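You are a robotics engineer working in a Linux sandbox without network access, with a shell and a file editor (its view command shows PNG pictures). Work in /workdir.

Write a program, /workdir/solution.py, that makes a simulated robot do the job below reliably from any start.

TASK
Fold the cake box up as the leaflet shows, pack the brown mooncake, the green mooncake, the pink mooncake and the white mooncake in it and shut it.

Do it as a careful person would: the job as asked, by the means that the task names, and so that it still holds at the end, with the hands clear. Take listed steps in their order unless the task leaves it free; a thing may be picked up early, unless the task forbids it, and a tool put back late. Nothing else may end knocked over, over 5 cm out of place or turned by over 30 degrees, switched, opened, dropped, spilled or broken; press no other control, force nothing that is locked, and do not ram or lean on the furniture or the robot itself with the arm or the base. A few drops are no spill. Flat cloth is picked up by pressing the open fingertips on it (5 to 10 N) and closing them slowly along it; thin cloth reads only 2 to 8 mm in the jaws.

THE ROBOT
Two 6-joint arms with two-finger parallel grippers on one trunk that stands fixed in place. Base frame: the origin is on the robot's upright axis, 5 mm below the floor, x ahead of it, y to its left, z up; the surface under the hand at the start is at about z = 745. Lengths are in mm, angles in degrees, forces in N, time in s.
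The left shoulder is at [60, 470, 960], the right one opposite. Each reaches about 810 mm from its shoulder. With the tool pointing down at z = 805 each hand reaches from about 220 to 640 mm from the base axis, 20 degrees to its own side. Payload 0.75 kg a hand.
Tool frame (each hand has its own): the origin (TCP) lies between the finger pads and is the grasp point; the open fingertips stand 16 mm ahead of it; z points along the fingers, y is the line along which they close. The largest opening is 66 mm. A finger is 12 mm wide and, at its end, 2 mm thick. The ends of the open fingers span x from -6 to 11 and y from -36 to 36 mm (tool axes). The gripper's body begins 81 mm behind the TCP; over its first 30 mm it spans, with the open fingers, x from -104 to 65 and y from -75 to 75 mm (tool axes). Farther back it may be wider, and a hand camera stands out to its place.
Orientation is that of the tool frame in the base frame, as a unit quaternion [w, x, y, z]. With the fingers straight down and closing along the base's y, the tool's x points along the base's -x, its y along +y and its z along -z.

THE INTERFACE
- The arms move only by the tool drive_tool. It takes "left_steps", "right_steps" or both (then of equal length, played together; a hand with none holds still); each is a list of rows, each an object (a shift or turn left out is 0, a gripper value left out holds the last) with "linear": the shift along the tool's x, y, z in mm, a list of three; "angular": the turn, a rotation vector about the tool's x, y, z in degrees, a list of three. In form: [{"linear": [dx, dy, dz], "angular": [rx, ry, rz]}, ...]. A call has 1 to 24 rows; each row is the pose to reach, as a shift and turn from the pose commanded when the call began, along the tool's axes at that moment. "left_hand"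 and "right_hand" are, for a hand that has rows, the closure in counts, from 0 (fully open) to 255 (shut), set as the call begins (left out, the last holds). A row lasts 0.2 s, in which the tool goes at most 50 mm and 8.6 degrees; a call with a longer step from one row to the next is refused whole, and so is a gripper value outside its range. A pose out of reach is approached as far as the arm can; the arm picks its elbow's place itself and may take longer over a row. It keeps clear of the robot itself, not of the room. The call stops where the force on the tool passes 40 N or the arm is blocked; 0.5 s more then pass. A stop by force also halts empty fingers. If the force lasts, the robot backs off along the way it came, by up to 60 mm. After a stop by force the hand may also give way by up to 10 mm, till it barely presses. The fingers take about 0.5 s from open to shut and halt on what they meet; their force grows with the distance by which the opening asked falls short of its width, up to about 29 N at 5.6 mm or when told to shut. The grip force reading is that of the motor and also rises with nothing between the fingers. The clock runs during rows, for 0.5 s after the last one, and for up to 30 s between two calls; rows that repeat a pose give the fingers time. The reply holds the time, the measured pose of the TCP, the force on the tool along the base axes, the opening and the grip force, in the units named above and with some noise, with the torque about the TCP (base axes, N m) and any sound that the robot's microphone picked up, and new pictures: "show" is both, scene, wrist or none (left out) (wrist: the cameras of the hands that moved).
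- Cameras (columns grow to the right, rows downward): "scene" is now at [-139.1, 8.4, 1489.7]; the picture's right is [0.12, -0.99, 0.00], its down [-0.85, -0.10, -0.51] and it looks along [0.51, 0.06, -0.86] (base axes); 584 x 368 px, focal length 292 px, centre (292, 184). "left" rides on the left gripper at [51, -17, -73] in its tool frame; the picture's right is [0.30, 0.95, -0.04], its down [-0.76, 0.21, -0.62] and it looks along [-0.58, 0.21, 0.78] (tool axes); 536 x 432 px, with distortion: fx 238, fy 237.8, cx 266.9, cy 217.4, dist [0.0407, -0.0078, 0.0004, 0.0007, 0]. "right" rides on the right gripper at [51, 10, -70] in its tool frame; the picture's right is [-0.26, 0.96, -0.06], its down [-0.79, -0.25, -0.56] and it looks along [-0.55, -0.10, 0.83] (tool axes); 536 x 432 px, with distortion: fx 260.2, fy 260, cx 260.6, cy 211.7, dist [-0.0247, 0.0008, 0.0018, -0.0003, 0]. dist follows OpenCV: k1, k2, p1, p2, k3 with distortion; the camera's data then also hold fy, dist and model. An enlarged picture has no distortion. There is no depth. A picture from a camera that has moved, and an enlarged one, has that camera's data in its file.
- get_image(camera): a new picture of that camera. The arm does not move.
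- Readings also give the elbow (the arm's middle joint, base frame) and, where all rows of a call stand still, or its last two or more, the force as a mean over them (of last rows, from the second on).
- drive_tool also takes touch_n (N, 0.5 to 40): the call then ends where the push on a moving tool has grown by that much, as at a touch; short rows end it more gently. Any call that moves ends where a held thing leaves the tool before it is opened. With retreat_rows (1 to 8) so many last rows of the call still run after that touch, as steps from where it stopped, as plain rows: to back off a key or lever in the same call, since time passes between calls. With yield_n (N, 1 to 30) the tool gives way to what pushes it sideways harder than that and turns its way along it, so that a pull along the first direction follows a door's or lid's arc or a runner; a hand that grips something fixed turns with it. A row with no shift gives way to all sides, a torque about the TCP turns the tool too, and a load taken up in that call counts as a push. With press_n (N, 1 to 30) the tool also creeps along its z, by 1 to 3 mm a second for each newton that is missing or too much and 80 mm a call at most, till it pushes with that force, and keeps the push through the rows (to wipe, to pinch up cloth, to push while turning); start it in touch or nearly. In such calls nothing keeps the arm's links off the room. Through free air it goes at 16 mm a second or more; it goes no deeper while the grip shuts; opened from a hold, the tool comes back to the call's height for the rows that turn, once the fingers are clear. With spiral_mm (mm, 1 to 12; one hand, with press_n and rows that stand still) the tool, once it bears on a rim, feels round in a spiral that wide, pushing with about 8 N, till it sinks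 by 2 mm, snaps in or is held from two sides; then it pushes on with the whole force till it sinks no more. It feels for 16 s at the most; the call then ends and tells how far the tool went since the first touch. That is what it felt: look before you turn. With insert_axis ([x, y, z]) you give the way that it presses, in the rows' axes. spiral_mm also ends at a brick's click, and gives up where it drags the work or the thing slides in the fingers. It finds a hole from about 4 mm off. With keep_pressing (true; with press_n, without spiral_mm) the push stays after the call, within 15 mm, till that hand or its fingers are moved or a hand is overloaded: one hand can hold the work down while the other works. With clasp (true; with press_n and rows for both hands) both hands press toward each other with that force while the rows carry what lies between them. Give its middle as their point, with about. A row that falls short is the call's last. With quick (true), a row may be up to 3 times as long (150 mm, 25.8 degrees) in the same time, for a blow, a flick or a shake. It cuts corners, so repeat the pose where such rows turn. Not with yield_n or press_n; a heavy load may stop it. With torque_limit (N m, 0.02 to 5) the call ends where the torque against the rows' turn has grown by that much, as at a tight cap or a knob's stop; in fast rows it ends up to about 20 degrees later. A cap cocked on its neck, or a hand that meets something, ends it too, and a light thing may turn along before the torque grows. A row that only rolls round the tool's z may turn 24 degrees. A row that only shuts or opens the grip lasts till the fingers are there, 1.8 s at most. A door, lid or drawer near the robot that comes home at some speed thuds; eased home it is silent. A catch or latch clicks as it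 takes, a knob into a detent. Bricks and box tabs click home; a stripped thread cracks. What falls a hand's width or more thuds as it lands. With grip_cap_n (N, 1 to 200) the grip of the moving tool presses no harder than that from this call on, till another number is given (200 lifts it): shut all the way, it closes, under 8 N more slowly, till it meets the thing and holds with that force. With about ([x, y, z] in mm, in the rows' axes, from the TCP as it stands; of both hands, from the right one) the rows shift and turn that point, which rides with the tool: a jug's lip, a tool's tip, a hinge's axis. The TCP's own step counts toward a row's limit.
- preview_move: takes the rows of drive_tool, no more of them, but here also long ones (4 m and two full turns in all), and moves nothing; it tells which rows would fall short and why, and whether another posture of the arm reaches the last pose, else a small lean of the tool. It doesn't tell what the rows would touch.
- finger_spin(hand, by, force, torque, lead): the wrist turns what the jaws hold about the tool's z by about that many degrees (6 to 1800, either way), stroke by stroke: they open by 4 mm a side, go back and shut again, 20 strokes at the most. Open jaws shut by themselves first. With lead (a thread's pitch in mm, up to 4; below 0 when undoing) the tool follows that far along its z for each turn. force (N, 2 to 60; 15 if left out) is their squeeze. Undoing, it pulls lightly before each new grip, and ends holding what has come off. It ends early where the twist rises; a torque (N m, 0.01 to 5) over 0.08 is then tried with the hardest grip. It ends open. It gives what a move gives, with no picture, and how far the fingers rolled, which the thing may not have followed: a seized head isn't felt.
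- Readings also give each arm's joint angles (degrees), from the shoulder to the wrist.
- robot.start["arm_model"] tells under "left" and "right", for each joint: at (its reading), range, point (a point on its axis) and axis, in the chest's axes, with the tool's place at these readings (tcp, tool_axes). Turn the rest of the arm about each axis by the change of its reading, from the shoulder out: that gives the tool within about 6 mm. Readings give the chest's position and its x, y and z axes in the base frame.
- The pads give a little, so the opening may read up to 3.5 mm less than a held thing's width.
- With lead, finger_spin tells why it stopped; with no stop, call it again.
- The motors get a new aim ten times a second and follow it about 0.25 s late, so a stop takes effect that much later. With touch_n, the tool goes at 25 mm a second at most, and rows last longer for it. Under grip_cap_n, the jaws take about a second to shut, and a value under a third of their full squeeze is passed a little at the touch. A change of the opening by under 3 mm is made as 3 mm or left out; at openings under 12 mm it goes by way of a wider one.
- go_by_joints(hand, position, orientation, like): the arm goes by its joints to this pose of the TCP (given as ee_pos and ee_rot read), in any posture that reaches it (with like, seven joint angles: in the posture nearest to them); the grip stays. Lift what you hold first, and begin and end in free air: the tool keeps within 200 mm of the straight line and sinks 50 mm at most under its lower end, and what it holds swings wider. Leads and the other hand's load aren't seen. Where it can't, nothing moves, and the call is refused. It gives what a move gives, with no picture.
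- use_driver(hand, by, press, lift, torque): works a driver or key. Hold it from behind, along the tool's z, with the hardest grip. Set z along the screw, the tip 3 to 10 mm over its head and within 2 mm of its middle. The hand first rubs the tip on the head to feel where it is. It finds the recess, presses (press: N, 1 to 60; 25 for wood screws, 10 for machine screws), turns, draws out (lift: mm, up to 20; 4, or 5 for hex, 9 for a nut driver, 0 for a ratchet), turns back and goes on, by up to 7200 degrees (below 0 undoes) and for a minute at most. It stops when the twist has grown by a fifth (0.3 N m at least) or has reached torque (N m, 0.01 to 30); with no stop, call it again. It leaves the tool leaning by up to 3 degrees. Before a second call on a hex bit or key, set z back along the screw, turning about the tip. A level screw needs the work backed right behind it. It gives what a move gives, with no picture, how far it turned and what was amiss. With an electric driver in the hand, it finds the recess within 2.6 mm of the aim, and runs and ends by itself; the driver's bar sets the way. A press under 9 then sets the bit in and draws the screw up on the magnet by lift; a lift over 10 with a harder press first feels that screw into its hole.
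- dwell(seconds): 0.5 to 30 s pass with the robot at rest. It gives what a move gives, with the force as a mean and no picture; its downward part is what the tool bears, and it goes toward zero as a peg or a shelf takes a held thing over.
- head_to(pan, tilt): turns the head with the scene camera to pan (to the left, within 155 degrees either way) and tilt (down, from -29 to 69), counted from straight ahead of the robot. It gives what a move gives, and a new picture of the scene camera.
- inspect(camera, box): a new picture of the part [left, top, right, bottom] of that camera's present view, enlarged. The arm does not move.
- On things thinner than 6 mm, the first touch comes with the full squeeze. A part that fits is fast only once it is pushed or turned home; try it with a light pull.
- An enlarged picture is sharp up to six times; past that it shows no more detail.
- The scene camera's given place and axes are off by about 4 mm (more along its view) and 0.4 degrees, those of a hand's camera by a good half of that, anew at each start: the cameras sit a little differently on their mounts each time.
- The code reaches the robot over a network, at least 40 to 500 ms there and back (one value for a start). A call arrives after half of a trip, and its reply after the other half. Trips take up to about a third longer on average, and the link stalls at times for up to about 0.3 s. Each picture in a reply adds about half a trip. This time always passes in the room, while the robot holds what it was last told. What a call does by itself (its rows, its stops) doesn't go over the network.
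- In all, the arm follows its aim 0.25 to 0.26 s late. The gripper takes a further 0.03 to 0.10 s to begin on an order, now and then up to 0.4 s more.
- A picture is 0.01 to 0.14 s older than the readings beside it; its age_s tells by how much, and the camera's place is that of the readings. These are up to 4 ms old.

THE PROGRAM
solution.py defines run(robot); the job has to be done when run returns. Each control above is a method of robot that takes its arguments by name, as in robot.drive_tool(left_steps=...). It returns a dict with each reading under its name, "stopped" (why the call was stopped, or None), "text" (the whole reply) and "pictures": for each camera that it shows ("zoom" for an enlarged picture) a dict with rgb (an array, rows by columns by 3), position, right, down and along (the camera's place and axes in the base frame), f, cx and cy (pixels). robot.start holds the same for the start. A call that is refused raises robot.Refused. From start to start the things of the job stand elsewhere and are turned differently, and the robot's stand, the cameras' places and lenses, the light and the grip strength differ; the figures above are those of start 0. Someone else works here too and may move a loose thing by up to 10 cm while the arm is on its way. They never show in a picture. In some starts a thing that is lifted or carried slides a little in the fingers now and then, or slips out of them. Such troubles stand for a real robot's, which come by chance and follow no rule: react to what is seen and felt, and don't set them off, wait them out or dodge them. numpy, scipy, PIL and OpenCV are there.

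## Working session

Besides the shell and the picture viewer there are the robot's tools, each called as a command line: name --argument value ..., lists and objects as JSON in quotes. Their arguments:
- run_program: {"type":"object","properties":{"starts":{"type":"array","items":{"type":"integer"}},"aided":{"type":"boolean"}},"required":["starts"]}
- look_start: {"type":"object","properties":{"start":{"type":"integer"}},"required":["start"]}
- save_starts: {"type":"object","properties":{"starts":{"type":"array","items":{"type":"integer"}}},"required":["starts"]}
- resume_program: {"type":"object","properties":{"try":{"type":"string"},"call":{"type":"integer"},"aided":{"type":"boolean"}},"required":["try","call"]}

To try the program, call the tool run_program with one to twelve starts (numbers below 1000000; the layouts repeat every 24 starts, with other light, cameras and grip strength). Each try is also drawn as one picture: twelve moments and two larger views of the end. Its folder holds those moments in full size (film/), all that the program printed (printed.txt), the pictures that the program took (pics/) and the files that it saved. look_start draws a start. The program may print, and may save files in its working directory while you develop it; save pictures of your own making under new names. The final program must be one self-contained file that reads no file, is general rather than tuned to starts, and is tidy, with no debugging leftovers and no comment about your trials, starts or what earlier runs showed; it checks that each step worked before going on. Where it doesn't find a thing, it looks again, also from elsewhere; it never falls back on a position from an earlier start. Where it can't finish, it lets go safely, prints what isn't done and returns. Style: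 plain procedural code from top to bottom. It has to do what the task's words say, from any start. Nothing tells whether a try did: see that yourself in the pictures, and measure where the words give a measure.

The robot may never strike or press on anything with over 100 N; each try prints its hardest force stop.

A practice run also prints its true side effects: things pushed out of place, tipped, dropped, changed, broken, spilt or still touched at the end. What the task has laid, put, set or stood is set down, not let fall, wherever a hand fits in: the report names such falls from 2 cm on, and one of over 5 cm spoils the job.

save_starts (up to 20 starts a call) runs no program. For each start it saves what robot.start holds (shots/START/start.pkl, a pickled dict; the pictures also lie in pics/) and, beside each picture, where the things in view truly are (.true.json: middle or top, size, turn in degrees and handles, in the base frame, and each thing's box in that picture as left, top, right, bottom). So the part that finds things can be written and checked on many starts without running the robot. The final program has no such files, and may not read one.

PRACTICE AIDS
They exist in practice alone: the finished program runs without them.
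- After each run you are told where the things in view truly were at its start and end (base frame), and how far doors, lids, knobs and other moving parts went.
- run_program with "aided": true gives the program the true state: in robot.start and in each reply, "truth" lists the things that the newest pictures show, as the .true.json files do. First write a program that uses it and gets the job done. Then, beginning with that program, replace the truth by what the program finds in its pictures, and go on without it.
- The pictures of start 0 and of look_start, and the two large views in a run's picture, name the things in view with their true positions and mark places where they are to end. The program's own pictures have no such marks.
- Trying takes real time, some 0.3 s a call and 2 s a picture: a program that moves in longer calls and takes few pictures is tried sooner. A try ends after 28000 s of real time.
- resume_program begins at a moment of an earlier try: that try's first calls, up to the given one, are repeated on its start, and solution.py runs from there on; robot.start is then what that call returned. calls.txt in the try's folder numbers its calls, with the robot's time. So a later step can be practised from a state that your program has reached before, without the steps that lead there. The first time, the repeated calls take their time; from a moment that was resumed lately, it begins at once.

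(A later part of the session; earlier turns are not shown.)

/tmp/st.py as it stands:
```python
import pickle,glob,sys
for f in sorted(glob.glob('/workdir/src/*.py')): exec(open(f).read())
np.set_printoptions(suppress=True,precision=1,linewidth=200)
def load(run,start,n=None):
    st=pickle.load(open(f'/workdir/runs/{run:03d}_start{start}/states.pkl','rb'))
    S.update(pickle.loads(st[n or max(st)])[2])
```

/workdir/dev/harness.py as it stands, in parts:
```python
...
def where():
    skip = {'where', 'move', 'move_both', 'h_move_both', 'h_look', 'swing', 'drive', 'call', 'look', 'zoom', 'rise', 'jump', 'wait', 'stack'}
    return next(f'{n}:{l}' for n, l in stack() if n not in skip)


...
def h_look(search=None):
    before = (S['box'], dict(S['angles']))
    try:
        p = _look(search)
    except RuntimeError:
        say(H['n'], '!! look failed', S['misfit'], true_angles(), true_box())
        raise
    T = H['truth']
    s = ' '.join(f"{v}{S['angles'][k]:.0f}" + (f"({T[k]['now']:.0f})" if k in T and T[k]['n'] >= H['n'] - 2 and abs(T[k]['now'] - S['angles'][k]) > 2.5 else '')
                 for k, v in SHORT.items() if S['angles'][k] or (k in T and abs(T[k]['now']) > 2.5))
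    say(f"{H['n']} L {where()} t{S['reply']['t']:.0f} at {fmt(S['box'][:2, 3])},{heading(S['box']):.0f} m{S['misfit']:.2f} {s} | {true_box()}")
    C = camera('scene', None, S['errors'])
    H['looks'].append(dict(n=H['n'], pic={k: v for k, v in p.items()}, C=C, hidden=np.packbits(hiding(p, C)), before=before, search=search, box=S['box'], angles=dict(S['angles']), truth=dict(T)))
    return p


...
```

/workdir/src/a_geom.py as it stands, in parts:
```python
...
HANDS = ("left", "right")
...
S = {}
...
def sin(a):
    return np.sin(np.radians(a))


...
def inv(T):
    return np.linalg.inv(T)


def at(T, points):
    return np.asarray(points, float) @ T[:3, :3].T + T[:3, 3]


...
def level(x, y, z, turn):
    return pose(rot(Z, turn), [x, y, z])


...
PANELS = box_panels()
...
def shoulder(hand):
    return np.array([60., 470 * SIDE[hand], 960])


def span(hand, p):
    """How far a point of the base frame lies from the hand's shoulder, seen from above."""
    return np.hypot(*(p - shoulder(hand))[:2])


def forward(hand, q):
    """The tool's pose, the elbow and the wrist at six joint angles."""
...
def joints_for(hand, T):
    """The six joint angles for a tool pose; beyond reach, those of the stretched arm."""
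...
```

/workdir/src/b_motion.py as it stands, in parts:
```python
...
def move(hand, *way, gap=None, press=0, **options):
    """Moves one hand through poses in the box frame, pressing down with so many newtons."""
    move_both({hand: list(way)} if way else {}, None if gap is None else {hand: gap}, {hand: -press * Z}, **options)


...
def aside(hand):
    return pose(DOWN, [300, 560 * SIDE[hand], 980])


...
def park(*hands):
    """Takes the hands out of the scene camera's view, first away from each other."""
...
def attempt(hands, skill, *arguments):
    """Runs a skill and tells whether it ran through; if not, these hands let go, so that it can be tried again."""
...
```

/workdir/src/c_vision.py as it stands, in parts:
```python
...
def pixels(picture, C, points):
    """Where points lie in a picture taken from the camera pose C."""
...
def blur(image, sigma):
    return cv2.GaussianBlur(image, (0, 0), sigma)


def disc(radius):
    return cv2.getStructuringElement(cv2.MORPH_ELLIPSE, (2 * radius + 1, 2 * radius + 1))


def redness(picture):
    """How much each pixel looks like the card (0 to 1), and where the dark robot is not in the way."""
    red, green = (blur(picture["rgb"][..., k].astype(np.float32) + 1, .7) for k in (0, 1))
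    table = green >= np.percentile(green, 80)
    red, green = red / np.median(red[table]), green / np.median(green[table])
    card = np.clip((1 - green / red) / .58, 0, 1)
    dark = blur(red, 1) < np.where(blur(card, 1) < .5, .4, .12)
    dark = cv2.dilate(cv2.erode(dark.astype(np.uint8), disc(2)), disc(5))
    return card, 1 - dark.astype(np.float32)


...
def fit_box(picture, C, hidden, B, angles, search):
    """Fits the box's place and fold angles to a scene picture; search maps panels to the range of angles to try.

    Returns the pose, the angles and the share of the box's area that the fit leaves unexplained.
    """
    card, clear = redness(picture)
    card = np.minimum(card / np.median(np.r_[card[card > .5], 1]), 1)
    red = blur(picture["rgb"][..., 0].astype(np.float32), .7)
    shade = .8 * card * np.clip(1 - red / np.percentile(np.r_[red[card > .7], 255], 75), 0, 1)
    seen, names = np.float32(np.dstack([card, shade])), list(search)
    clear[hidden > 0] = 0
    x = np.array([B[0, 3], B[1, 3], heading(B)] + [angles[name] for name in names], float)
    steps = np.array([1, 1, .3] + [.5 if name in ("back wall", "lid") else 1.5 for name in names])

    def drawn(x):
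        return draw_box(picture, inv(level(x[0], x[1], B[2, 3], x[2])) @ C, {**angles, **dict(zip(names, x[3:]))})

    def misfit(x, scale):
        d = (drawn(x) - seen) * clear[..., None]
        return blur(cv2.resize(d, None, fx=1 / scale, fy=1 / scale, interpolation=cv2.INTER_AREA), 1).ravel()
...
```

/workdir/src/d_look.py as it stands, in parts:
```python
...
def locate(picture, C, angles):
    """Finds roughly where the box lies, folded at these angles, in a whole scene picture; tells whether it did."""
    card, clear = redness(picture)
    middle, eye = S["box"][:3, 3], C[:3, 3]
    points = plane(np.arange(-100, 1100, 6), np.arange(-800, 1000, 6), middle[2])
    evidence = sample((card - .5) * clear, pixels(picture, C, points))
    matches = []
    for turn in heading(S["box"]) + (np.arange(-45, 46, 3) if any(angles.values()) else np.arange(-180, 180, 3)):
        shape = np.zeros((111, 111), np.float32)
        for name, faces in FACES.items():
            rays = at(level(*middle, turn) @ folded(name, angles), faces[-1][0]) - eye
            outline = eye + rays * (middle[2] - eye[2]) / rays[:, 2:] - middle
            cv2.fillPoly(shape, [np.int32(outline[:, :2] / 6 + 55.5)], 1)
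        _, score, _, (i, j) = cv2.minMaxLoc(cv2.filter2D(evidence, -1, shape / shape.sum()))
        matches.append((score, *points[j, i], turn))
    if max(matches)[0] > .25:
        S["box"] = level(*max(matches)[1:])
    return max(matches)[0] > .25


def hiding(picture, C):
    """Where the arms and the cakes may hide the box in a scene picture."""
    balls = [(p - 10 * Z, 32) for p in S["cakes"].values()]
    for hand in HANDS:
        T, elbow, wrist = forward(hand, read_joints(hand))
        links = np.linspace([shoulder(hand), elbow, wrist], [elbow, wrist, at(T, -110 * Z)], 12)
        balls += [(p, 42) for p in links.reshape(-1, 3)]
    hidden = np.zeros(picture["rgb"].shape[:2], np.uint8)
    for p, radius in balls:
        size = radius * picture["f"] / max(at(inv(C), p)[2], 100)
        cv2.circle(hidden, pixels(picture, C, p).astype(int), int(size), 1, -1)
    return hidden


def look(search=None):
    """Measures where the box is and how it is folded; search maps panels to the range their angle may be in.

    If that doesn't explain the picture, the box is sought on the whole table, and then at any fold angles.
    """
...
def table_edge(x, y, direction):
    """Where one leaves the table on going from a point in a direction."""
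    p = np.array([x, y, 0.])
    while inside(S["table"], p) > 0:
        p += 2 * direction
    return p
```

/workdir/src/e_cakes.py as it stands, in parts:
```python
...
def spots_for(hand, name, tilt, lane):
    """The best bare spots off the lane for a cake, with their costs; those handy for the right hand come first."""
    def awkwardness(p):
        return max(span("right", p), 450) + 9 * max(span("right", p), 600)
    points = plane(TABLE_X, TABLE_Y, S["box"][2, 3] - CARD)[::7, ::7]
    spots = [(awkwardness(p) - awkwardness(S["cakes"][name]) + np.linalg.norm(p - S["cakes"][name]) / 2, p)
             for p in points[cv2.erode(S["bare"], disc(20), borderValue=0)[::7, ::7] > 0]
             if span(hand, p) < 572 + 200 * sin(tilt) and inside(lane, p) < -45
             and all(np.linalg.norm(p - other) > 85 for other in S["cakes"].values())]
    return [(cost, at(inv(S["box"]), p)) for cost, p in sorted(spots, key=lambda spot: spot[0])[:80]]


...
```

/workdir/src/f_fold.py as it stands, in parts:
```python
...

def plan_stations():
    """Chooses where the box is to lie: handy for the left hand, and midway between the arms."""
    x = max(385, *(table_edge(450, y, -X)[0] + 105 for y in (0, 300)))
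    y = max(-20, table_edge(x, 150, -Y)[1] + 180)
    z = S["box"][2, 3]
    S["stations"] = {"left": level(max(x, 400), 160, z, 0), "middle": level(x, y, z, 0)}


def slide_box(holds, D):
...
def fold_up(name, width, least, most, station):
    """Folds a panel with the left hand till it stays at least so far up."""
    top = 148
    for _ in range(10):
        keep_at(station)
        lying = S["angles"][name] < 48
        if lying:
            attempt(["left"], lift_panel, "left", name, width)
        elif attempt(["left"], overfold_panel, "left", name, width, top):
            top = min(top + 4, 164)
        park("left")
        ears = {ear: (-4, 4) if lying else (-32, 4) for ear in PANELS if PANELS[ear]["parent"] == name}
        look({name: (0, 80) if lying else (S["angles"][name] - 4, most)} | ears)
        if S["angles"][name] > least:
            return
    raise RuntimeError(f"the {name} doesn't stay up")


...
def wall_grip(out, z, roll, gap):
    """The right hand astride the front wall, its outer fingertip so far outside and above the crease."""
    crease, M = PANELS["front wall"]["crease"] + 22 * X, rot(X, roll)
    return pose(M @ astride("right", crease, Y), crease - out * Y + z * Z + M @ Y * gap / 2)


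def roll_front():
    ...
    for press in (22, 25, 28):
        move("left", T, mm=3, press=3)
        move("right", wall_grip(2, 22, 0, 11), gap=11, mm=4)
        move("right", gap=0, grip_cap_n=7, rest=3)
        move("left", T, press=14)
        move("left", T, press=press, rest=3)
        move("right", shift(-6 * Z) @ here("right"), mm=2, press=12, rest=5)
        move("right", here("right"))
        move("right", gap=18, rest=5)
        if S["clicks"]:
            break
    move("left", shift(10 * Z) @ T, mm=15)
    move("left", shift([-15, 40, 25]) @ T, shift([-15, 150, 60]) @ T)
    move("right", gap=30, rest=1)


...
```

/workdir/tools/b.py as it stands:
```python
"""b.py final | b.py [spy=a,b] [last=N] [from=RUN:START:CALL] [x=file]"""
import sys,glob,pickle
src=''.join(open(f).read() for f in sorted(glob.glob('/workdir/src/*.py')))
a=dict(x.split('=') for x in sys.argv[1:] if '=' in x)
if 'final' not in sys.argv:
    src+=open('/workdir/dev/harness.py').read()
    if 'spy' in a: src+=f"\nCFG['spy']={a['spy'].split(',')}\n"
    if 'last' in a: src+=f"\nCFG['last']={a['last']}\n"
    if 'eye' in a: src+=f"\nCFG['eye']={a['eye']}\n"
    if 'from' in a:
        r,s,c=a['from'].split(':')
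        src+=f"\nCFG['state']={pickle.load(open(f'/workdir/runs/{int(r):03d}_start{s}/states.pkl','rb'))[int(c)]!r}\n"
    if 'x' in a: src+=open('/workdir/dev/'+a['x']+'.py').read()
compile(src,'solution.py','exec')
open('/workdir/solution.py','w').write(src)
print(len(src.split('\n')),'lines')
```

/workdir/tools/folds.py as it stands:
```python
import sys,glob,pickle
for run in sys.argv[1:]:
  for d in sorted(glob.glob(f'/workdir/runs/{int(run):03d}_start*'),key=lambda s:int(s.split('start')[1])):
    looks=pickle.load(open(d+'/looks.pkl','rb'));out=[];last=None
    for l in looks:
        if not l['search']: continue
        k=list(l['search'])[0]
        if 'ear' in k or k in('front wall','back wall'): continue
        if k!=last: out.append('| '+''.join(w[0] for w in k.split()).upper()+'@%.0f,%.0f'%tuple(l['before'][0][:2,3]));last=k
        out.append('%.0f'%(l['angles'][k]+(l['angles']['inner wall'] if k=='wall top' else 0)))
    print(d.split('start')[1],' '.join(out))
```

```bash
cd /workdir && cat > /tmp/p4.py <<'EOF'
import sys;sys.path.insert(0,'tools');from ed import *
fn('plan_stations','''
def plan_stations():
    """Chooses where the box is to lie: with its far side within the left hand's reach, and midway between the arms."""
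    x = max(385, *(table_edge(450, y, -X)[0] + 105 for y in (0, 300)))
    y = max(-20, table_edge(x, 150, -Y)[1] + 180)
    z = S["box"][2, 3]
    S["stations"] = {"left": level(max(x, 400), 170 + 1.8 * max(x - 400, 0), z, 0), "middle": level(x, y, z, 0)}
''')
sub('''        lying = S["angles"][name] < 48
        if lying:
            attempt(["left"], lift_panel, "left", name, width)
        elif attempt(["left"], overfold_panel, "left", name, width, top):
            top = min(top + 4, 164)
        park("left")
        ears = {ear: (-4, 4) if lying else (-32, 4) for ear in PANELS if PANELS[ear]["parent"] == name}
        look({name: (0, 80) if lying else (S["angles"][name] - 4, most)} | ears)
''','''        if S["angles"][name] < 48:
            attempt(["left"], lift_panel, "left", name, width)
            angles, ears = (0, 76), (-4, 4)
        elif attempt(["left"], overfold_panel, "left", name, width, top):
            angles, ears, top = (74, most), (-32, 4), min(top + 4, 164)
        else:
            angles, ears = (44, most), (-32, 4)
        park("left")
        look({name: angles} | {ear: ears for ear in PANELS if PANELS[ear]["parent"] == name})
''')
sub('''        move("right", gap=18, rest=5)
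''','''        move("right", gap=18, rest=5)
        move("right", wall_grip(5, 24, 0, 18), mm=6)
''')
sub('span(hand, p) < 572 + 200 * sin(tilt)','span(hand, p) < 572 + 200 * sin(min(tilt, 39))')
fn('hiding','''
def hiding(picture, C):
    """Where the robot and the cakes may hide the box in a scene picture; near the robot, all that is dark may."""
    links = []
    for hand in HANDS:
        T, elbow, wrist = forward(hand, read_joints(hand))
        links.extend(np.linspace([shoulder(hand), elbow, wrist], [elbow, wrist, at(T, -110 * Z)], 12).reshape(-1, 3))

    def covered(balls):
        mask = np.zeros(picture["rgb"].shape[:2], np.uint8)
        for p, radius in balls:
            size = radius * picture["f"] / max(at(inv(C), p)[2], 100)
            cv2.circle(mask, pixels(picture, C, p).astype(int), int(size), 1, -1)
        return mask > 0
    behind_chest = [((100, y, S["box"][2, 3]), 140) for y in range(-600, 900, 30)]
    near = covered([(p, 150) for p in links] + behind_chest) & (redness(picture)[1] == 0)
    return near | covered([(p, 42) for p in links] + [(p - 10 * Z, 32) for p in S["cakes"].values()])
''')
sub('''    card, clear = redness(picture)
    card = np.minimum(card / np.median''','''    card, clear = redness(picture)[0], np.float32(~hidden)
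    card = np.minimum(card / np.median''')
sub('''    clear[hidden > 0] = 0
''','')
sub("hidden=np.packbits(hiding(p, C)),","hidden=np.packbits(hiding(p, C)), q={h: read_joints(h) for h in HANDS}, cakes=dict(S['cakes']),")
EOF
python3 /tmp/p4.py; cat > /tmp/w5.py <<'EOF'
exec(open('/tmp/st.py').read())
ims=[]
for run,st,n in ((64,0,194),(64,11,257),(64,10,4),(64,3,4)):
    load(run,st)
    L=pickle.load(open(f'runs/{run:03d}_start{st}/looks.pkl','rb'))
    l=min(L,key=lambda l:abs(l['n']-n))
    read_joints=lambda h:joints_for(h,aside(h))
    S['cakes']={}
    hid=hiding(l['pic'],l['C'])
    search=l['search'] or {}
    B,a,m=fit_box(l['pic'],l['C'],hid,l['box'],l['before'][1]|{k:np.mean(v) for k,v in search.items()},search)
    print(a['left side'],m)
    im=l['pic']['rgb'][...,::-1].copy();c=np.uint8(redness(l['pic'])[0]*255)
    im2=np.dstack([hid*np.uint8(200),c//2,c]);ims.append(np.vstack([im,im2]))
cv2.imwrite('/tmp/a.png',cv2.resize(np.hstack(ims),None,fx=.55,fy=.55))
EOF
python3 /tmp/w5.py
```

```text
53.877512145269414 0.012741738
83.70898167624219 0.008286919
0 0.01811868
0 0.006725293
```

View /tmp/a.png

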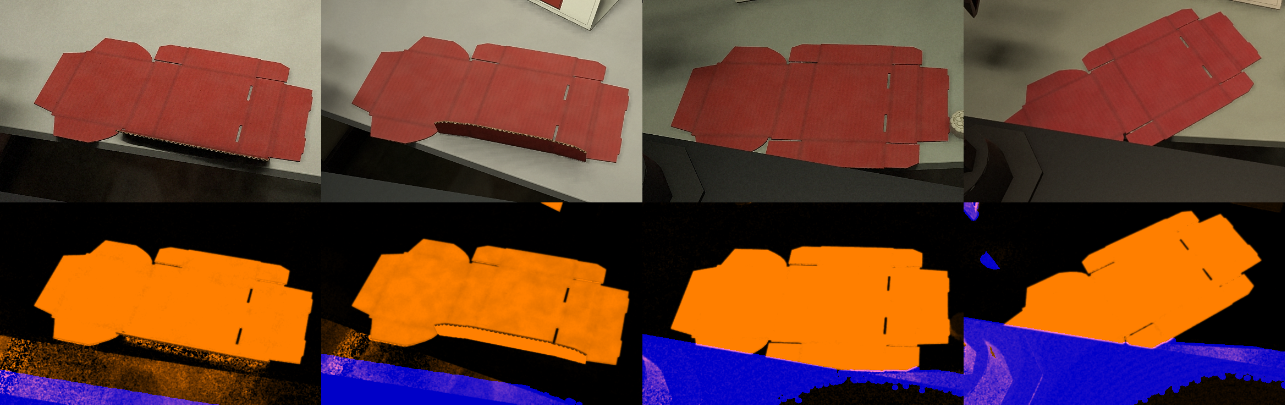

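```bash
cd /workdir && cat > /tmp/p5.py <<'EOF'
import sys;sys.path.insert(0,'tools');from ed import *
sub('''    dark = blur(red, 1) < np.where(blur(card, 1) < .5, .4, .12)
    dark = cv2.dilate(cv2.erode(dark.astype(np.uint8), disc(2)), disc(5))
    return card, 1 - dark.astype(np.float32)''','''    dark = cv2.erode(np.float32(blur(red, 1) < np.where(blur(card, 1) < .5, .4, .12)), disc(2))
    return card * (1 - dark), 1 - cv2.dilate(dark, disc(5))''')
EOF
python3 /tmp/p5.py; python3 /tmp/w5.py; python3 - <<'EOF'
s=open('/workdir/tools/folds.py').read()
s=s.replace("if k=='wall top' else 0)))","if k=='wall top' else 0))+('(%.0f)'%l['truth'][k]['now'] if k in l['truth'] and l['truth'][k]['n']==l['n'] and abs(l['truth'][k]['now']-l['angles'][k])>3 else ''))")
open('/workdir/tools/folds.py','w').write(s)
EOF
python3 tools/b.py
```

```text
53.85080828312689 0.005461319
83.80877262328676 0.009121504
0 0.017800283
0 0.007379424
1790 lines
```

run_program --starts '[2,12,14,15,16,17,18,20,21,22,23,32]' --aided true

```text
start 2: the program did not end by itself; ended at 1337 s after 664 calls; force stops 0; side effects: none; picture: runs/065_start2/film.png
truly, at the start (base frame, mm): cake box middle [381.0, 364.0, 745.0], turned -17.0 degrees; brown mooncake middle [579.0, 55.0, 758.0], turned -123.0 degrees; cake box inside top [382.0, 366.0, 747.0], turned -17.0 degrees; green mooncake middle [510.0, 165.0, 758.0], turned -58.0 degrees; pink mooncake middle [605.0, -133.0, 758.0], turned 92.0 degrees; white mooncake middle [420.0, 26.0, 758.0], turned 105.0 degrees; cake box left side middle [274.0, 397.0, 745.0], turned to -0.0 degrees (shut 90.0, open 0.0); cake box back wall middle [411.0, 462.0, 745.0], turned to -0.0 degrees (shut 90.0, open 0.0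); cake box front wall middle [352.0, 266.0, 745.0], turned to -0.0 degrees (shut 90.0, open 0.0); cake box left back ear middle [303.0, 494.0, 745.0], turned to 0.0 degrees (shut 90.0, open 0.0); cake box left front ear middle [244.0, 298.0, 745.0], turned to -0.0 degrees (shut 90.0, open 0.0); cake box wall top middle [343.0, 239.0, 745.0], turned to -0.0 degrees (shut 90.0, open 0.0); cake box right side middle [489.0, 332.0, 745.0], turned to -0.0 degrees (shut 90.0, open 0.0); cake box right back ear middle [518.0, 429.0, 745.0], turned to 0.0 degrees (shut 90.0, open 0.0); cake box inner wall middle [335.0, 211.0, 745.0], turned to -0.0 degrees (shut 90.0, open 0.0); cake box right front ear middle [459.0, 234.0, 745.0], turned to -0.0 degrees (shut 90.0, open 0.0)
truly, at the end (base frame, mm): cake box middle [389.0, -16.0, 746.0], turned 0.0 degrees; brown mooncake middle [579.0, 55.0, 758.0], turned -123.0 degrees; cake box inside top [389.0, -14.0, 747.0], turned 0.0 degrees; green mooncake middle [652.0, 121.0, 758.0], turned -105.0 degrees; pink mooncake middle [605.0, -133.0, 758.0], turned 92.0 degrees; white mooncake middle [560.0, -204.0, 758.0], turned 79.0 degrees; cake box lid flap middle [391.0, 267.0, 763.0], turned to 55.2 degrees (shut 90.0, open 0.0); cake box left lid wing middle [307.0, 187.0, 765.0], turned to 87.8 degrees (shut 90.0, open 0.0)
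truly, parts that move: cake box left side turns from 90 (shut) to 0 (open) degrees: -0 at the start, -0 to 144.6 on the way, 89.2 at the end; cake box back wall turns from 90 (shut) to 0 (open) degrees: -0 at the start, -2.3 to 0.6 on the way, -0 at the end; cake box front wall turns from 90 (shut) to 0 (open) degrees: -0 at the start, -2.2 to 90.6 on the way, 89.4 at the end; cake box left back ear turns from 90 (shut) to 0 (open) degrees: 0 at the start, -22.7 to 148 on the way, 83.8 at the end; cake box left front ear turns from 90 (shut) to 0 (open) degrees: -0 at the start, -22.7 to 148.1 on the way, 89.6 at the end; cake box wall top turns from 90 (shut) to 0 (open) degrees: -0 at the start, -0.1 to 89.7 on the way, 88.3 at the end; cake box right side turns from 90 (shut) to 0 (open) degrees: -0 at the start, -0 to 143.9 on the way, 89.2 at the end; cake box right back ear turns from 90 (shut) to 0 (open) degrees: 0 at the start, -21 to 151.4 on the way, 86 at the end

start 12: the program did not end by itself; ended at 157 s after 63 calls; force stops 0; side effects: none; picture: runs/065_start12/film.png
truly, at the start (base frame, mm): cake box middle [416.0, 22.0, 751.0], turned 14.0 degrees; brown mooncake middle [438.0, -201.0, 764.0], turned 20.0 degrees; cake box inside top [416.0, 24.0, 752.0], turned 14.0 degrees; green mooncake middle [343.0, -290.0, 764.0], turned -156.0 degrees; pink mooncake middle [315.0, -201.0, 764.0], turned 108.0 degrees; white mooncake middle [564.0, -297.0, 764.0], turned 137.0 degrees; cake box left side middle [308.0, -5.0, 751.0], turned to 0.0 degrees (shut 90.0, open 0.0); cake box left back ear middle [283.0, 94.0, 751.0], turned to 0.0 degrees (shut 90.0, open 0.0); cake box back wall middle [391.0, 121.0, 751.0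], turned to -0.0 degrees (shut 90.0, open 0.0); cake box left front ear middle [333.0, -105.0, 751.0], turned to -0.0 degrees (shut 90.0, open 0.0); cake box front wall middle [441.0, -77.0, 751.0], turned to -0.0 degrees (shut 90.0, open 0.0); cake box wall top middle [449.0, -105.0, 751.0], turned to -0.0 degrees (shut 90.0, open 0.0); cake box right side middle [525.0, 50.0, 751.0], turned to -0.0 degrees (shut 90.0, open 0.0); cake box inner wall middle [455.0, -132.0, 751.0], turned to -0.0 degrees (shut 90.0, open 0.0); cake box left lid wing middle [268.0, 194.0, 751.0], turned to 0.0 degrees (shut 90.0, open 0.0); cake box right back ear middle [500.0, 148.0, 751.0], turned to 0.0 degrees (shut 90.0, open 0.0)
truly, at the end (base frame, mm): cake box middle [416.0, 22.0, 751.0], turned 14.0 degrees; brown mooncake middle [442.0, -405.0, 764.0], turned -30.0 degrees; cake box inside top [416.0, 24.0, 752.0], turned 14.0 degrees; green mooncake middle [343.0, -404.0, 764.0], turned 75.0 degrees; pink mooncake middle [315.0, -201.0, 764.0], turned 108.0 degrees; white mooncake middle [564.0, -297.0, 764.0], turned 137.0 degrees; cake box lid flap middle [345.0, 305.0, 751.0], turned to 0.0 degrees (shut 90.0, open 0.0); cake box lid middle [368.0, 216.0, 751.0], turned to -0.0 degrees (shut 90.0, open 0.0); cake box right lid wing middle [465.0, 243.0, 751.0], turned to 0.0 degrees (shut 90.0, open 0.0); cake box left lid wing middle [268.0, 194.0, 751.0], turned to 0.0 degrees (shut 90.0, open 0.0)
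truly, parts that move: cake box left side turns from 90 (shut) to 0 (open) degrees: 0 at the start, 0 to 0 on the way, 0 at the end; cake box left back ear turns from 90 (shut) to 0 (open) degrees: 0 at the start, 0 to 0 on the way, 0 at the end; cake box back wall turns from 90 (shut) to 0 (open) degrees: -0 at the start, -0 to -0 on the way, -0 at the end; cake box left front ear turns from 90 (shut) to 0 (open) degrees: -0 at the start, -0 to -0 on the way, -0 at the end; cake box front wall turns from 90 (shut) to 0 (open) degrees: -0 at the start, -0 to -0 on the way, -0 at the end; cake box wall top turns from 90 (shut) to 0 (open) degrees: -0 at the start, -0 to -0 on the way, -0 at the end; cake box right side turns from 90 (shut) to 0 (open) degrees: -0 at the start, -0 to -0 on the way, -0 at the end; cake box inner wall turns from 90 (shut) to 0 (open) degrees: -0 at the start, -0 to -0 on the way, -0 at the end

start 14: the program ran to its end; ended at 1410 s after 644 calls; force stops 1, the hardest at 40 N; side effects: none; picture: runs/065_start14/film.png
truly, at the start (base frame, mm): cake box middle [425.0, 167.0, 751.0], turned 21.0 degrees; brown mooncake middle [301.0, -47.0, 762.0], turned -23.0 degrees; cake box inside top [425.0, 169.0, 752.0], turned 21.0 degrees; green mooncake middle [405.0, -322.0, 762.0], turned 106.0 degrees; pink mooncake middle [591.0, -75.0, 762.0], turned -75.0 degrees; white mooncake middle [378.0, -120.0, 762.0], turned 135.0 degrees; cake box left side middle [321.0, 126.0, 751.0], turned to -0.0 degrees (shut 90.0, open 0.0); cake box left back ear middle [284.0, 221.0, 751.0], turned to 0.0 degrees (shut 90.0, open 0.0); cake box back wall middle [388.0, 262.0, 751.0], turned to -0.0 degrees (shut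 90.0, open 0.0); cake box left front ear middle [358.0, 31.0, 751.0], turned to -0.0 degrees (shut 90.0, open 0.0); cake box front wall middle [462.0, 72.0, 751.0], turned to -0.0 degrees (shut 90.0, open 0.0); cake box left lid wing middle [257.0, 319.0, 751.0], turned to 0.0 degrees (shut 90.0, open 0.0); cake box wall top middle [473.0, 45.0, 751.0], turned to -0.0 degrees (shut 90.0, open 0.0); cake box lid middle [353.0, 353.0, 751.0], turned to 0.0 degrees (shut 90.0, open 0.0); cake box inner wall middle [483.0, 18.0, 751.0], turned to -0.0 degrees (shut 90.0, open 0.0); cake box right side middle [530.0, 208.0, 751.0], turned to -0.0 degrees (shut 90.0, open 0.0)
truly, at the end (base frame, mm): cake box middle [320.0, -423.0, 779.0], turned -10.0 degrees; brown mooncake middle [550.0, -267.0, 762.0], turned -21.0 degrees; cake box inside top [321.0, -421.0, 780.0], turned -10.0 degrees; pink mooncake middle [591.0, -75.0, 762.0], turned -75.0 degrees; white mooncake middle [522.0, -352.0, 762.0], turned 102.0 degrees; cake box inner wall middle [304.0, -516.0, 834.0], turned to 72.3 degrees (shut 90.0, open 0.0); cake box wall top middle [300.0, -537.0, 819.0], turned to 38.3 degrees (shut 90.0, open 0.0); cake box front wall middle [303.0, -517.0, 799.0], turned to 38.7 degrees (shut 90.0, open 0.0); cake box left front ear middle [249.0, -487.0, 810.0], turned to 83.2 degrees (shut 90.0, open 0.0); cake box right front ear middle [367.0, -511.0, 810.0], turned to 77.1 degrees (shut 90.0, open 0.0); cake box left side middle [234.0, -406.0, 806.0], turned to 86.9 degrees (shut 90.0, open 0.0); cake box right side middle [409.0, -438.0, 803.0], turned to 82.5 degrees (shut 90.0, open 0.0); cake box left back ear middle [276.0, -336.0, 804.0], turned to 83.2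 degrees (shut 90.0, open 0.0); cake box right back ear middle [395.0, -357.0, 804.0], turned to 83.0 degrees (shut 90.0, open 0.0); cake box back wall middle [338.0, -322.0, 774.0], turned to -2.5 degrees (shut 90.0, open 0.0); cake box lid middle [355.0, -227.0, 764.0], turned to -1.6 degrees (shut 90.0, open 0.0)
truly, parts that move: cake box left side turns from 90 (shut) to 0 (open) degrees: -0 at the start, -0 to 147.9 on the way, 86.9 at the end; cake box left back ear turns from 90 (shut) to 0 (open) degrees: 0 at the start, -32.4 to 148.5 on the way, 83.2 at the end; cake box back wall turns from 90 (shut) to 0 (open) degrees: -0 at the start, -2.5 to 2.8 on the way, -2.5 at the end; cake box left front ear turns from 90 (shut) to 0 (open) degrees: -0 at the start, -32.5 to 147.5 on the way, 83.2 at the end; cake box front wall turns from 90 (shut) to 0 (open) degrees: -0 at the start, -3 to 90.6 on the way, 38.7 at the end; cake box left lid wing turns from 90 (shut) to 0 (open) degrees: 0 at the start, 0 to 1.4 on the way, 1.3 at the end; cake box wall top turns from 90 (shut) to 0 (open) degrees: -0 at the start, -0.1 to 70.2 on the way, 38.3 at the end; cake box lid turns from 90 (shut) to 0 (open) degrees: 0 at the start, -2.1 to 1.5 on the way, -1.6 at the end
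FAILED 644 RuntimeError("the tabs didn't click")

start 15: the program did not end by itself; ended at 846 s after 376 calls; force stops 0; side effects: none; picture: runs/065_start15/film.png
truly, at the start (base frame, mm): cake box middle [444.0, 25.0, 749.0], turned 21.0 degrees; brown mooncake middle [698.0, -157.0, 761.0], turned 177.0 degrees; cake box inside top [444.0, 26.0, 750.0], turned 21.0 degrees; green mooncake middle [399.0, -168.0, 761.0], turned -173.0 degrees; pink mooncake middle [290.0, -156.0, 761.0], turned -60.0 degrees; white mooncake middle [472.0, -299.0, 761.0], turned 55.0 degrees; cake box left back ear middle [303.0, 79.0, 749.0], turned to 0.0 degrees (shut 90.0, open 0.0); cake box left side middle [340.0, -16.0, 749.0], turned to -0.0 degrees (shut 90.0, open 0.0); cake box back wall middle [407.0, 120.0, 749.0], turned to -0.0 degrees (shut 90.0, open 0.0); cake box left lid wing middle [276.0, 177.0, 749.0], turned to 0.0 degrees (shut 90.0, open 0.0); cake box lid middle [372.0, 211.0, 749.0], turned to 0.0 degrees (shut 90.0, open 0.0); cake box left front ear middle [377.0, -111.0, 749.0], turned to -0.0 degrees (shut 90.0, open 0.0); cake box front wall middle [481.0, -70.0, 749.0], turned to -0.0 degrees (shut 90.0, open 0.0); cake box right back ear middle [511.0, 160.0, 749.0], turned to 0.0 degrees (shut 90.0, open 0.0); cake box right side middle [549.0, 66.0, 749.0], turned to -0.0 degrees (shut 90.0, open 0.0); cake box wall top middle [492.0, -97.0, 749.0], turned to -0.0 degrees (shut 90.0, open 0.0)
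truly, at the end (base frame, mm): cake box middle [385.0, -14.0, 749.0], turned -1.0 degrees; brown mooncake middle [698.0, -157.0, 761.0], turned 177.0 degrees; cake box inside top [385.0, -12.0, 751.0], turned -1.0 degrees; green mooncake middle [305.0, -406.0, 761.0], turned -140.0 degrees; pink mooncake middle [502.0, -404.0, 761.0], turned -127.0 degrees; white mooncake middle [405.0, -404.0, 761.0], turned 42.0 degrees; cake box lid flap middle [389.0, 278.0, 749.0], turned to 0.0 degrees (shut 90.0, open 0.0); cake box left lid wing middle [286.0, 190.0, 749.0], turned to 0.1 degrees (shut 90.0, open 0.0); cake box lid middle [388.0, 185.0, 749.0], turned to -0.0 degrees (shut 90.0, open 0.0)
truly, parts that move: cake box left back ear turns from 90 (shut) to 0 (open) degrees: 0 at the start, -17.1 to 147.9 on the way, 84.6 at the end; cake box left side turns from 90 (shut) to 0 (open) degrees: -0 at the start, -0 to 142.5 on the way, 80.2 at the end; cake box back wall turns from 90 (shut) to 0 (open) degrees: -0 at the start, -1.6 to 0.3 on the way, 0.2 at the end; cake box left lid wing turns from 90 (shut) to 0 (open) degrees: 0 at the start, 0 to 0.1 on the way, 0.1 at the end; cake box lid turns from 90 (shut) to 0 (open) degrees: 0 at the start, -0.1 to 1.3 on the way, -0 at the end; cake box left front ear turns from 90 (shut) to 0 (open) degrees: -0 at the start, -17.1 to 147.5 on the way, 84.2 at the end; cake box front wall turns from 90 (shut) to 0 (open) degrees: -0 at the start, -1.5 to 0.4 on the way, -0.6 at the end; cake box right back ear turns from 90 (shut) to 0 (open) degrees: 0 at the start, -18.2 to 148.6 on the way, 84.8 at the end

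start 16: the program ran to its end; ended at 1491 s after 772 calls; force stops 0; side effects: none; picture: runs/065_start16/film.png
truly, at the start (base frame, mm): cake box middle [520.0, 250.0, 743.0], turned -6.0 degrees; brown mooncake middle [391.0, 28.0, 754.0], turned 17.0 degrees; cake box inside top [520.0, 252.0, 744.0], turned -6.0 degrees; green mooncake middle [555.0, 14.0, 754.0], turned -73.0 degrees; pink mooncake middle [322.0, 15.0, 754.0], turned 86.0 degrees; white mooncake middle [368.0, -155.0, 754.0], turned 78.0 degrees; cake box left side middle [409.0, 263.0, 743.0], turned to -0.0 degrees (shut 90.0, open 0.0); cake box left back ear middle [420.0, 364.0, 743.0], turned to 0.0 degrees (shut 90.0, open 0.0); cake box left front ear middle [398.0, 161.0, 743.0], turned to -0.0 degrees (shut 90.0, open 0.0); cake box back wall middle [532.0, 352.0, 743.0], turned to -0.0 degrees (shut 90.0, open 0.0); cake box front wall middle [509.0, 148.0, 743.0], turned to -0.0 degrees (shut 90.0, open 0.0); cake box wall top middle [506.0, 120.0, 743.0], turned to -0.0 degrees (shut 90.0, open 0.0); cake box left lid wing middle [442.0, 463.0, 743.0], turned to 0.0 degrees (shut 90.0, open 0.0); cake box inner wall middle [502.0, 91.0, 743.0], turned to -0.0 degrees (shut 90.0, open 0.0); cake box right side middle [632.0, 237.0, 743.0], turned to -0.0 degrees (shut 90.0, open 0.0); cake box lid middle [543.0, 448.0, 743.0], turned to 0.0 degrees (shut 90.0, open 0.0)
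truly, at the end (base frame, mm): cake box middle [377.0, -22.0, 743.0], turned -6.0 degrees
truly, parts that move: cake box left side turns from 90 (shut) to 0 (open) degrees: -0 at the start, -0 to 144 on the way, 89.1 at the end; cake box left back ear turns from 90 (shut) to 0 (open) degrees: 0 at the start, -21.2 to 148.5 on the way, 89.8 at the end; cake box left front ear turns from 90 (shut) to 0 (open) degrees: -0 at the start, -21.2 to 147.7 on the way, 89.6 at the end; cake box back wall turns from 90 (shut) to 0 (open) degrees: -0 at the start, -2 to 90.5 on the way, 90 at the end; cake box front wall turns from 90 (shut) to 0 (open) degrees: -0 at the start, -2.2 to 92.6 on the way, 89.4 at the end; cake box wall top turns from 90 (shut) to 0 (open) degrees: -0 at the start, -0.2 to 86.3 on the way, 85.4 at the end; cake box left lid wing turns from 90 (shut) to 0 (open) degrees: 0 at the start, 0 to 152.3 on the way, 87.9 at the end; cake box inner wall turns from 90 (shut) to 0 (open) degrees: -0 at the start, -0 to 121.5 on the way, 93.8 at the end
done

start 17: the program ran to its end; ended at 1698 s after 830 calls; force stops 0; side effects: none; picture: runs/065_start17/film.png
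truly, at the start (base frame, mm): cake box middle [368.0, 280.0, 744.0], turned -22.0 degrees; brown mooncake middle [436.0, -58.0, 755.0], turned -46.0 degrees; cake box inside top [369.0, 282.0, 745.0], turned -22.0 degrees; green mooncake middle [523.0, -154.0, 755.0], turned 159.0 degrees; pink mooncake middle [378.0, 23.0, 755.0], turned 71.0 degrees; white mooncake middle [522.0, 58.0, 755.0], turned -144.0 degrees; cake box front wall middle [330.0, 185.0, 744.0], turned to 0.0 degrees (shut 90.0, open 0.0); cake box wall top middle [319.0, 158.0, 744.0], turned to 0.0 degrees (shut 90.0, open 0.0); cake box inner wall middle [309.0, 132.0, 744.0], turned to 0.0 degrees (shut 90.0, open 0.0); cake box left front ear middle [226.0, 227.0, 744.0], turned to -0.0 degrees (shut 90.0, open 0.0); cake box left side middle [264.0, 322.0, 744.0], turned to 0.0 degrees (shut 90.0, open 0.0); cake box right front ear middle [434.0, 143.0, 744.0], turned to -0.0 degrees (shut 90.0, open 0.0); cake box right side middle [472.0, 238.0, 744.0], turned to 0.0 degrees (shut 90.0, open 0.0); cake box back wall middle [406.0, 375.0, 744.0], turned to -0.0 degrees (shut 90.0, open 0.0); cake box left back ear middle [302.0, 416.0, 744.0], turned to 0.0 degrees (shut 90.0, open 0.0); cake box right back ear middle [510.0, 333.0, 744.0], turned to 0.0 degrees (shut 90.0, open 0.0)
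truly, at the end (base frame, mm): cake box middle [371.0, -26.0, 744.0], turned -4.0 degrees
truly, parts that move: cake box front wall turns from 90 (shut) to 0 (open) degrees: 0 at the start, -2.5 to 92.5 on the way, 89.4 at the end; cake box wall top turns from 90 (shut) to 0 (open) degrees: 0 at the start, -0.1 to 88.1 on the way, 87.4 at the end; cake box inner wall turns from 90 (shut) to 0 (open) degrees: 0 at the start, 0 to 122.1 on the way, 91.8 at the end; cake box left front ear turns from 90 (shut) to 0 (open) degrees: -0 at the start, -10.7 to 147.7 on the way, 89.6 at the end; cake box left side turns from 90 (shut) to 0 (open) degrees: 0 at the start, 0 to 139.7 on the way, 89.1 at the end; cake box right front ear turns from 90 (shut) to 0 (open) degrees: -0 at the start, -16.1 to 147.3 on the way, 89.6 at the end; cake box right side turns from 90 (shut) to 0 (open) degrees: 0 at the start, 0 to 142.1 on the way, 89.4 at the end; cake box back wall turns from 90 (shut) to 0 (open) degrees: -0 at the start, -1.9 to 90.5 on the way, 89.1 at the end
done

start 18: the program ran to its end; ended at 1599 s after 767 calls; force stops 0; side effects: none; picture: runs/065_start18/film.png
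truly, at the start (base frame, mm): cake box middle [371.0, 134.0, 745.0], turned -10.0 degrees; brown mooncake middle [537.0, -134.0, 758.0], turned -74.0 degrees; cake box inside top [371.0, 136.0, 747.0], turned -10.0 degrees; green mooncake middle [511.0, -265.0, 758.0], turned 124.0 degrees; pink mooncake middle [395.0, -173.0, 758.0], turned 49.0 degrees; white mooncake middle [307.0, -223.0, 758.0], turned 11.0 degrees; cake box front wall middle [354.0, 33.0, 745.0], turned to -0.0 degrees (shut 90.0, open 0.0); cake box wall top middle [349.0, 5.0, 745.0], turned to -0.0 degrees (shut 90.0, open 0.0); cake box inner wall middle [344.0, -23.0, 745.0], turned to -0.0 degrees (shut 90.0, open 0.0); cake box left front ear middle [243.0, 52.0, 745.0], turned to -0.0 degrees (shut 90.0, open 0.0); cake box right front ear middle [464.0, 15.0, 745.0], turned to -0.0 degrees (shut 90.0, open 0.0); cake box left side middle [260.0, 153.0, 745.0], turned to -0.0 degrees (shut 90.0, open 0.0); cake box right side middle [481.0, 116.0, 745.0], turned to -0.0 degrees (shut 90.0, open 0.0); cake box back wall middle [388.0, 235.0, 745.0], turned to -0.0 degrees (shut 90.0, open 0.0); cake box left back ear middle [277.0, 253.0, 745.0], turned to 0.0 degrees (shut 90.0, open 0.0); cake box right back ear middle [498.0, 216.0, 745.0], turned to 0.0 degrees (shut 90.0, open 0.0)
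truly, at the end (base frame, mm): cake box middle [386.0, -18.0, 745.0], turned -2.0 degrees; cake box inside top [386.0, -16.0, 747.0], turned -2.0 degrees
truly, parts that move: cake box front wall turns from 90 (shut) to 0 (open) degrees: -0 at the start, -1.4 to 92.5 on the way, 89.5 at the end; cake box wall top turns from 90 (shut) to 0 (open) degrees: -0 at the start, -0.1 to 85.1 on the way, 84 at the end; cake box inner wall turns from 90 (shut) to 0 (open) degrees: -0 at the start, -0 to 122 on the way, 95.1 at the end; cake box left front ear turns from 90 (shut) to 0 (open) degrees: -0 at the start, -18.5 to 147.5 on the way, 89.6 at the end; cake box right front ear turns from 90 (shut) to 0 (open) degrees: -0 at the start, -15.9 to 147.7 on the way, 89.6 at the end; cake box left side turns from 90 (shut) to 0 (open) degrees: -0 at the start, -0 to 143 on the way, 89 at the end; cake box right side turns from 90 (shut) to 0 (open) degrees: -0 at the start, -0 to 142 on the way, 89.4 at the end; cake box back wall turns from 90 (shut) to 0 (open) degrees: -0 at the start, -2.2 to 90.5 on the way, 87.6 at the end
done

start 20: the program did not end by itself; ended at 617 s after 298 calls; force stops 0; side effects: none; picture: runs/065_start20/film.png
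truly, at the start (base frame, mm): cake box middle [416.0, 367.0, 735.0], turned 13.0 degrees; brown mooncake middle [439.0, -59.0, 745.0], turned -139.0 degrees; cake box inside top [415.0, 369.0, 736.0], turned 13.0 degrees; green mooncake middle [441.0, -172.0, 745.0], turned -77.0 degrees; pink mooncake middle [417.0, 59.0, 745.0], turned 44.0 degrees; white mooncake middle [554.0, -107.0, 745.0], turned -101.0 degrees; cake box back wall middle [393.0, 467.0, 735.0], turned to -0.0 degrees (shut 90.0, open 0.0); cake box left side middle [306.0, 342.0, 735.0], turned to -0.0 degrees (shut 90.0, open 0.0); cake box front wall middle [439.0, 267.0, 735.0], turned to -0.0 degrees (shut 90.0, open 0.0); cake box right side middle [525.0, 392.0, 735.0], turned to -0.0 degrees (shut 90.0, open 0.0); cake box left back ear middle [284.0, 441.0, 735.0], turned to 0.0 degrees (shut 90.0, open 0.0); cake box wall top middle [445.0, 239.0, 735.0], turned to -0.0 degrees (shut 90.0, open 0.0); cake box left front ear middle [330.0, 242.0, 735.0], turned to -0.0 degrees (shut 90.0, open 0.0); cake box right back ear middle [502.0, 491.0, 735.0], turned to 0.0 degrees (shut 90.0, open 0.0); cake box right front ear middle [548.0, 292.0, 735.0], turned to -0.0 degrees (shut 90.0, open 0.0); cake box inner wall middle [451.0, 212.0, 735.0], turned to -0.0 degrees (shut 90.0, open 0.0)
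truly, at the end (base frame, mm): cake box middle [404.0, 172.0, 735.0], turned 0.0 degrees; brown mooncake middle [573.0, -109.0, 745.0], turned -152.0 degrees; cake box inside top [404.0, 174.0, 736.0], turned 0.0 degrees; green mooncake middle [699.0, -234.0, 745.0], turned -115.0 degrees; pink mooncake middle [557.0, -223.0, 745.0], turned 14.0 degrees; white mooncake middle [626.0, -179.0, 745.0], turned -111.0 degrees; cake box lid flap middle [406.0, 464.0, 735.0], turned to 0.0 degrees (shut 90.0, open 0.0); cake box left lid wing middle [304.0, 375.0, 735.0], turned to 0.1 degrees (shut 90.0, open 0.0); cake box lid middle [406.0, 371.0, 735.0], turned to -0.0 degrees (shut 90.0, open 0.0); cake box left back ear middle [312.0, 274.0, 760.0], turned to -7.1 degrees (shut 90.0, open 0.0); cake box right lid wing middle [507.0, 374.0, 735.0], turned to 0.1 degrees (shut 90.0, open 0.0); cake box back wall middle [405.0, 274.0, 735.0], turned to -0.0 degrees (shut 90.0, open 0.0); cake box right back ear middle [497.0, 273.0, 760.0], turned to -5.6 degrees (shut 90.0, open 0.0); cake box left side middle [314.0, 173.0, 760.0], turned to 83.2 degrees (shut 90.0, open 0.0)
truly, parts that move: cake box back wall turns from 90 (shut) to 0 (open) degrees: -0 at the start, -0 to 0.1 on the way, -0 at the end; cake box left side turns from 90 (shut) to 0 (open) degrees: -0 at the start, -0 to 144.9 on the way, 83.2 at the end; cake box front wall turns from 90 (shut) to 0 (open) degrees: -0 at the start, -0 to 0.1 on the way, 0.1 at the end; cake box right side turns from 90 (shut) to 0 (open) degrees: -0 at the start, -0 to 143.8 on the way, 83.7 at the end; cake box left back ear turns from 90 (shut) to 0 (open) degrees: 0 at the start, -23.6 to 0.1 on the way, -7.1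 at the end; cake box wall top turns from 90 (shut) to 0 (open) degrees: -0 at the start, -0 to -0 on the way, -0 at the end; cake box left front ear turns from 90 (shut) to 0 (open) degrees: -0 at the start, -23.6 to -0 on the way, -7.2 at the end; cake box right back ear turns from 90 (shut) to 0 (open) degrees: 0 at the start, -20.6 to 0.1 on the way, -5.6 at the end

start 21: the program did not end by itself; ended at 180 s after 79 calls; force stops 0; side effects: none; picture: runs/065_start21/film.png
truly, at the start (base frame, mm): cake box middle [377.0, 345.0, 734.0], turned -3.0 degrees; brown mooncake middle [471.0, 108.0, 747.0], turned -57.0 degrees; cake box inside top [378.0, 347.0, 736.0], turned -3.0 degrees; green mooncake middle [365.0, 21.0, 747.0], turned 164.0 degrees; pink mooncake middle [293.0, 4.0, 747.0], turned -21.0 degrees; white mooncake middle [530.0, 207.0, 747.0], turned 43.0 degrees; cake box inner wall middle [370.0, 186.0, 734.0], turned to -0.0 degrees (shut 90.0, open 0.0); cake box back wall middle [382.0, 447.0, 734.0], turned to -0.0 degrees (shut 90.0, open 0.0); cake box right side middle [490.0, 340.0, 734.0], turned to -0.0 degrees (shut 90.0, open 0.0); cake box right back ear middle [494.0, 441.0, 734.0], turned to 0.0 degrees (shut 90.0, open 0.0); cake box wall top middle [371.0, 214.0, 734.0], turned to -0.0 degrees (shut 90.0, open 0.0); cake box front wall middle [373.0, 243.0, 734.0], turned to -0.0 degrees (shut 90.0, open 0.0); cake box left side middle [265.0, 350.0, 734.0], turned to -0.0 degrees (shut 90.0, open 0.0); cake box right front ear middle [484.0, 237.0, 734.0], turned to -0.0 degrees (shut 90.0, open 0.0); cake box left front ear middle [261.0, 248.0, 734.0], turned to -0.0 degrees (shut 90.0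, open 0.0); cake box left back ear middle [270.0, 452.0, 734.0], turned to 0.0 degrees (shut 90.0, open 0.0)
truly, at the end (base frame, mm): cake box middle [377.0, 345.0, 734.0], turned -3.0 degrees; brown mooncake middle [471.0, 108.0, 747.0], turned -57.0 degrees; cake box inside top [378.0, 347.0, 736.0], turned -3.0 degrees; green mooncake middle [565.0, -186.0, 747.0], turned 155.0 degrees; pink mooncake middle [568.0, -101.0, 747.0], turned -28.0 degrees; white mooncake middle [577.0, 10.0, 747.0], turned 110.0 degrees; cake box left lid wing middle [286.0, 552.0, 734.0], turned to 0.0 degrees (shut 90.0, open 0.0); cake box lid middle [387.0, 544.0, 734.0], turned to 0.0 degrees (shut 90.0, open 0.0); cake box left back ear middle [270.0, 452.0, 734.0], turned to 0.0 degrees (shut 90.0, open 0.0); cake box lid flap middle [392.0, 636.0, 734.0], turned to 0.0 degrees (shut 90.0, open 0.0); cake box back wall middle [382.0, 447.0, 734.0], turned to -0.0 degrees (shut 90.0, open 0.0); cake box right lid wing middle [489.0, 542.0, 734.0], turned to 0.0 degrees (shut 90.0, open 0.0); cake box left side middle [265.0, 350.0, 734.0], turned to -0.0 degrees (shut 90.0, open 0.0); cake box right back ear middle [494.0, 441.0, 734.0], turned to 0.0 degrees (shut 90.0, open 0.0); cake box right side middle [490.0, 340.0, 734.0], turned to -0.0 degrees (shut 90.0, open 0.0); cake box left front ear middle [261.0, 248.0, 734.0], turned to -0.0 degrees (shut 90.0, open 0.0)
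truly, parts that move: cake box inner wall turns from 90 (shut) to 0 (open) degrees: -0 at the start, -0 to -0 on the way, -0 at the end; cake box back wall turns from 90 (shut) to 0 (open) degrees: -0 at the start, -0 to -0 on the way, -0 at the end; cake box right side turns from 90 (shut) to 0 (open) degrees: -0 at the start, -0 to -0 on the way, -0 at the end; cake box right back ear turns from 90 (shut) to 0 (open) degrees: 0 at the start, 0 to 0 on the way, 0 at the end; cake box wall top turns from 90 (shut) to 0 (open) degrees: -0 at the start, -0 to -0 on the way, -0 at the end; cake box front wall turns from 90 (shut) to 0 (open) degrees: -0 at the start, -0 to -0 on the way, -0 at the end; cake box left side turns from 90 (shut) to 0 (open) degrees: -0 at the start, -0 to -0 on the way, -0 at the end; cake box right front ear turns from 90 (shut) to 0 (open) degrees: -0 at the start, -0 to -0 on the way, -0 at the end

start 22: the program did not end by itself; ended at 122 s after 49 calls; force stops 0; side effects: none; picture: runs/065_start22/film.png
truly, at the start (base frame, mm): cake box middle [484.0, 246.0, 749.0], turned 2.0 degrees; brown mooncake middle [537.0, -91.0, 761.0], turned 34.0 degrees; cake box inside top [484.0, 248.0, 751.0], turned 2.0 degrees; green mooncake middle [400.0, -31.0, 761.0], turned 15.0 degrees; pink mooncake middle [460.0, 22.0, 761.0], turned -170.0 degrees; white mooncake middle [417.0, -115.0, 761.0], turned -117.0 degrees; cake box left front ear middle [375.0, 141.0, 749.0], turned to -0.0 degrees (shut 90.0, open 0.0); cake box left side middle [372.0, 243.0, 749.0], turned to -0.0 degrees (shut 90.0, open 0.0); cake box wall top middle [488.0, 115.0, 749.0], turned to -0.0 degrees (shut 90.0, open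 0.0); cake box front wall middle [487.0, 144.0, 749.0], turned to -0.0 degrees (shut 90.0, open 0.0); cake box inner wall middle [489.0, 87.0, 749.0], turned to -0.0 degrees (shut 90.0, open 0.0); cake box left back ear middle [370.0, 345.0, 749.0], turned to 0.0 degrees (shut 90.0, open 0.0); cake box back wall middle [481.0, 348.0, 749.0], turned to -0.0 degrees (shut 90.0, open 0.0)
truly, at the end (base frame, mm): cake box middle [484.0, 246.0, 749.0], turned 2.0 degrees; brown mooncake middle [537.0, -91.0, 761.0], turned 34.0 degrees; cake box inside top [484.0, 248.0, 751.0], turned 2.0 degrees; green mooncake middle [400.0, -31.0, 761.0], turned 15.0 degrees; pink mooncake middle [598.0, -211.0, 761.0], turned 165.0 degrees; white mooncake middle [417.0, -115.0, 761.0], turned -117.0 degrees; cake box left lid wing middle [377.0, 446.0, 749.0], turned to 0.0 degrees (shut 90.0, open 0.0); cake box lid flap middle [476.0, 538.0, 749.0], turned to 0.0 degrees (shut 90.0, open 0.0); cake box lid middle [479.0, 445.0, 749.0], turned to 0.0 degrees (shut 90.0, open 0.0); cake box left back ear middle [370.0, 345.0, 749.0], turned to 0.0 degrees (shut 90.0, open 0.0); cake box back wall middle [481.0, 348.0, 749.0], turned to -0.0 degrees (shut 90.0, open 0.0); cake box right lid wing middle [580.0, 451.0, 749.0], turned to 0.0 degrees (shut 90.0, open 0.0); cake box left side middle [372.0, 243.0, 749.0], turned to -0.0 degrees (shut 90.0, open 0.0); cake box right back ear middle [593.0, 351.0, 749.0], turned to 0.0 degrees (shut 90.0, open 0.0)
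truly, parts that move: cake box left front ear turns from 90 (shut) to 0 (open) degrees: -0 at the start, -0 to -0 on the way, -0 at the end; cake box left side turns from 90 (shut) to 0 (open) degrees: -0 at the start, -0 to -0 on the way, -0 at the end; cake box wall top turns from 90 (shut) to 0 (open) degrees: -0 at the start, -0 to -0 on the way, -0 at the end; cake box front wall turns from 90 (shut) to 0 (open) degrees: -0 at the start, -0 to -0 on the way, -0 at the end; cake box inner wall turns from 90 (shut) to 0 (open) degrees: -0 at the start, -0 to -0 on the way, -0 at the end; cake box left back ear turns from 90 (shut) to 0 (open) degrees: 0 at the start, 0 to 0 on the way, 0 at the end; cake box back wall turns from 90 (shut) to 0 (open) degrees: -0 at the start, -0 to -0 on the way, -0 at the end; cake box left lid wing turns from 90 (shut) to 0 (open) degrees: 0 at the start, 0 to 0 on the way, 0 at the end

start 23: the program did not end by itself; ended at 232 s after 96 calls; force stops 0; side effects: none; picture: runs/065_start23/film.png
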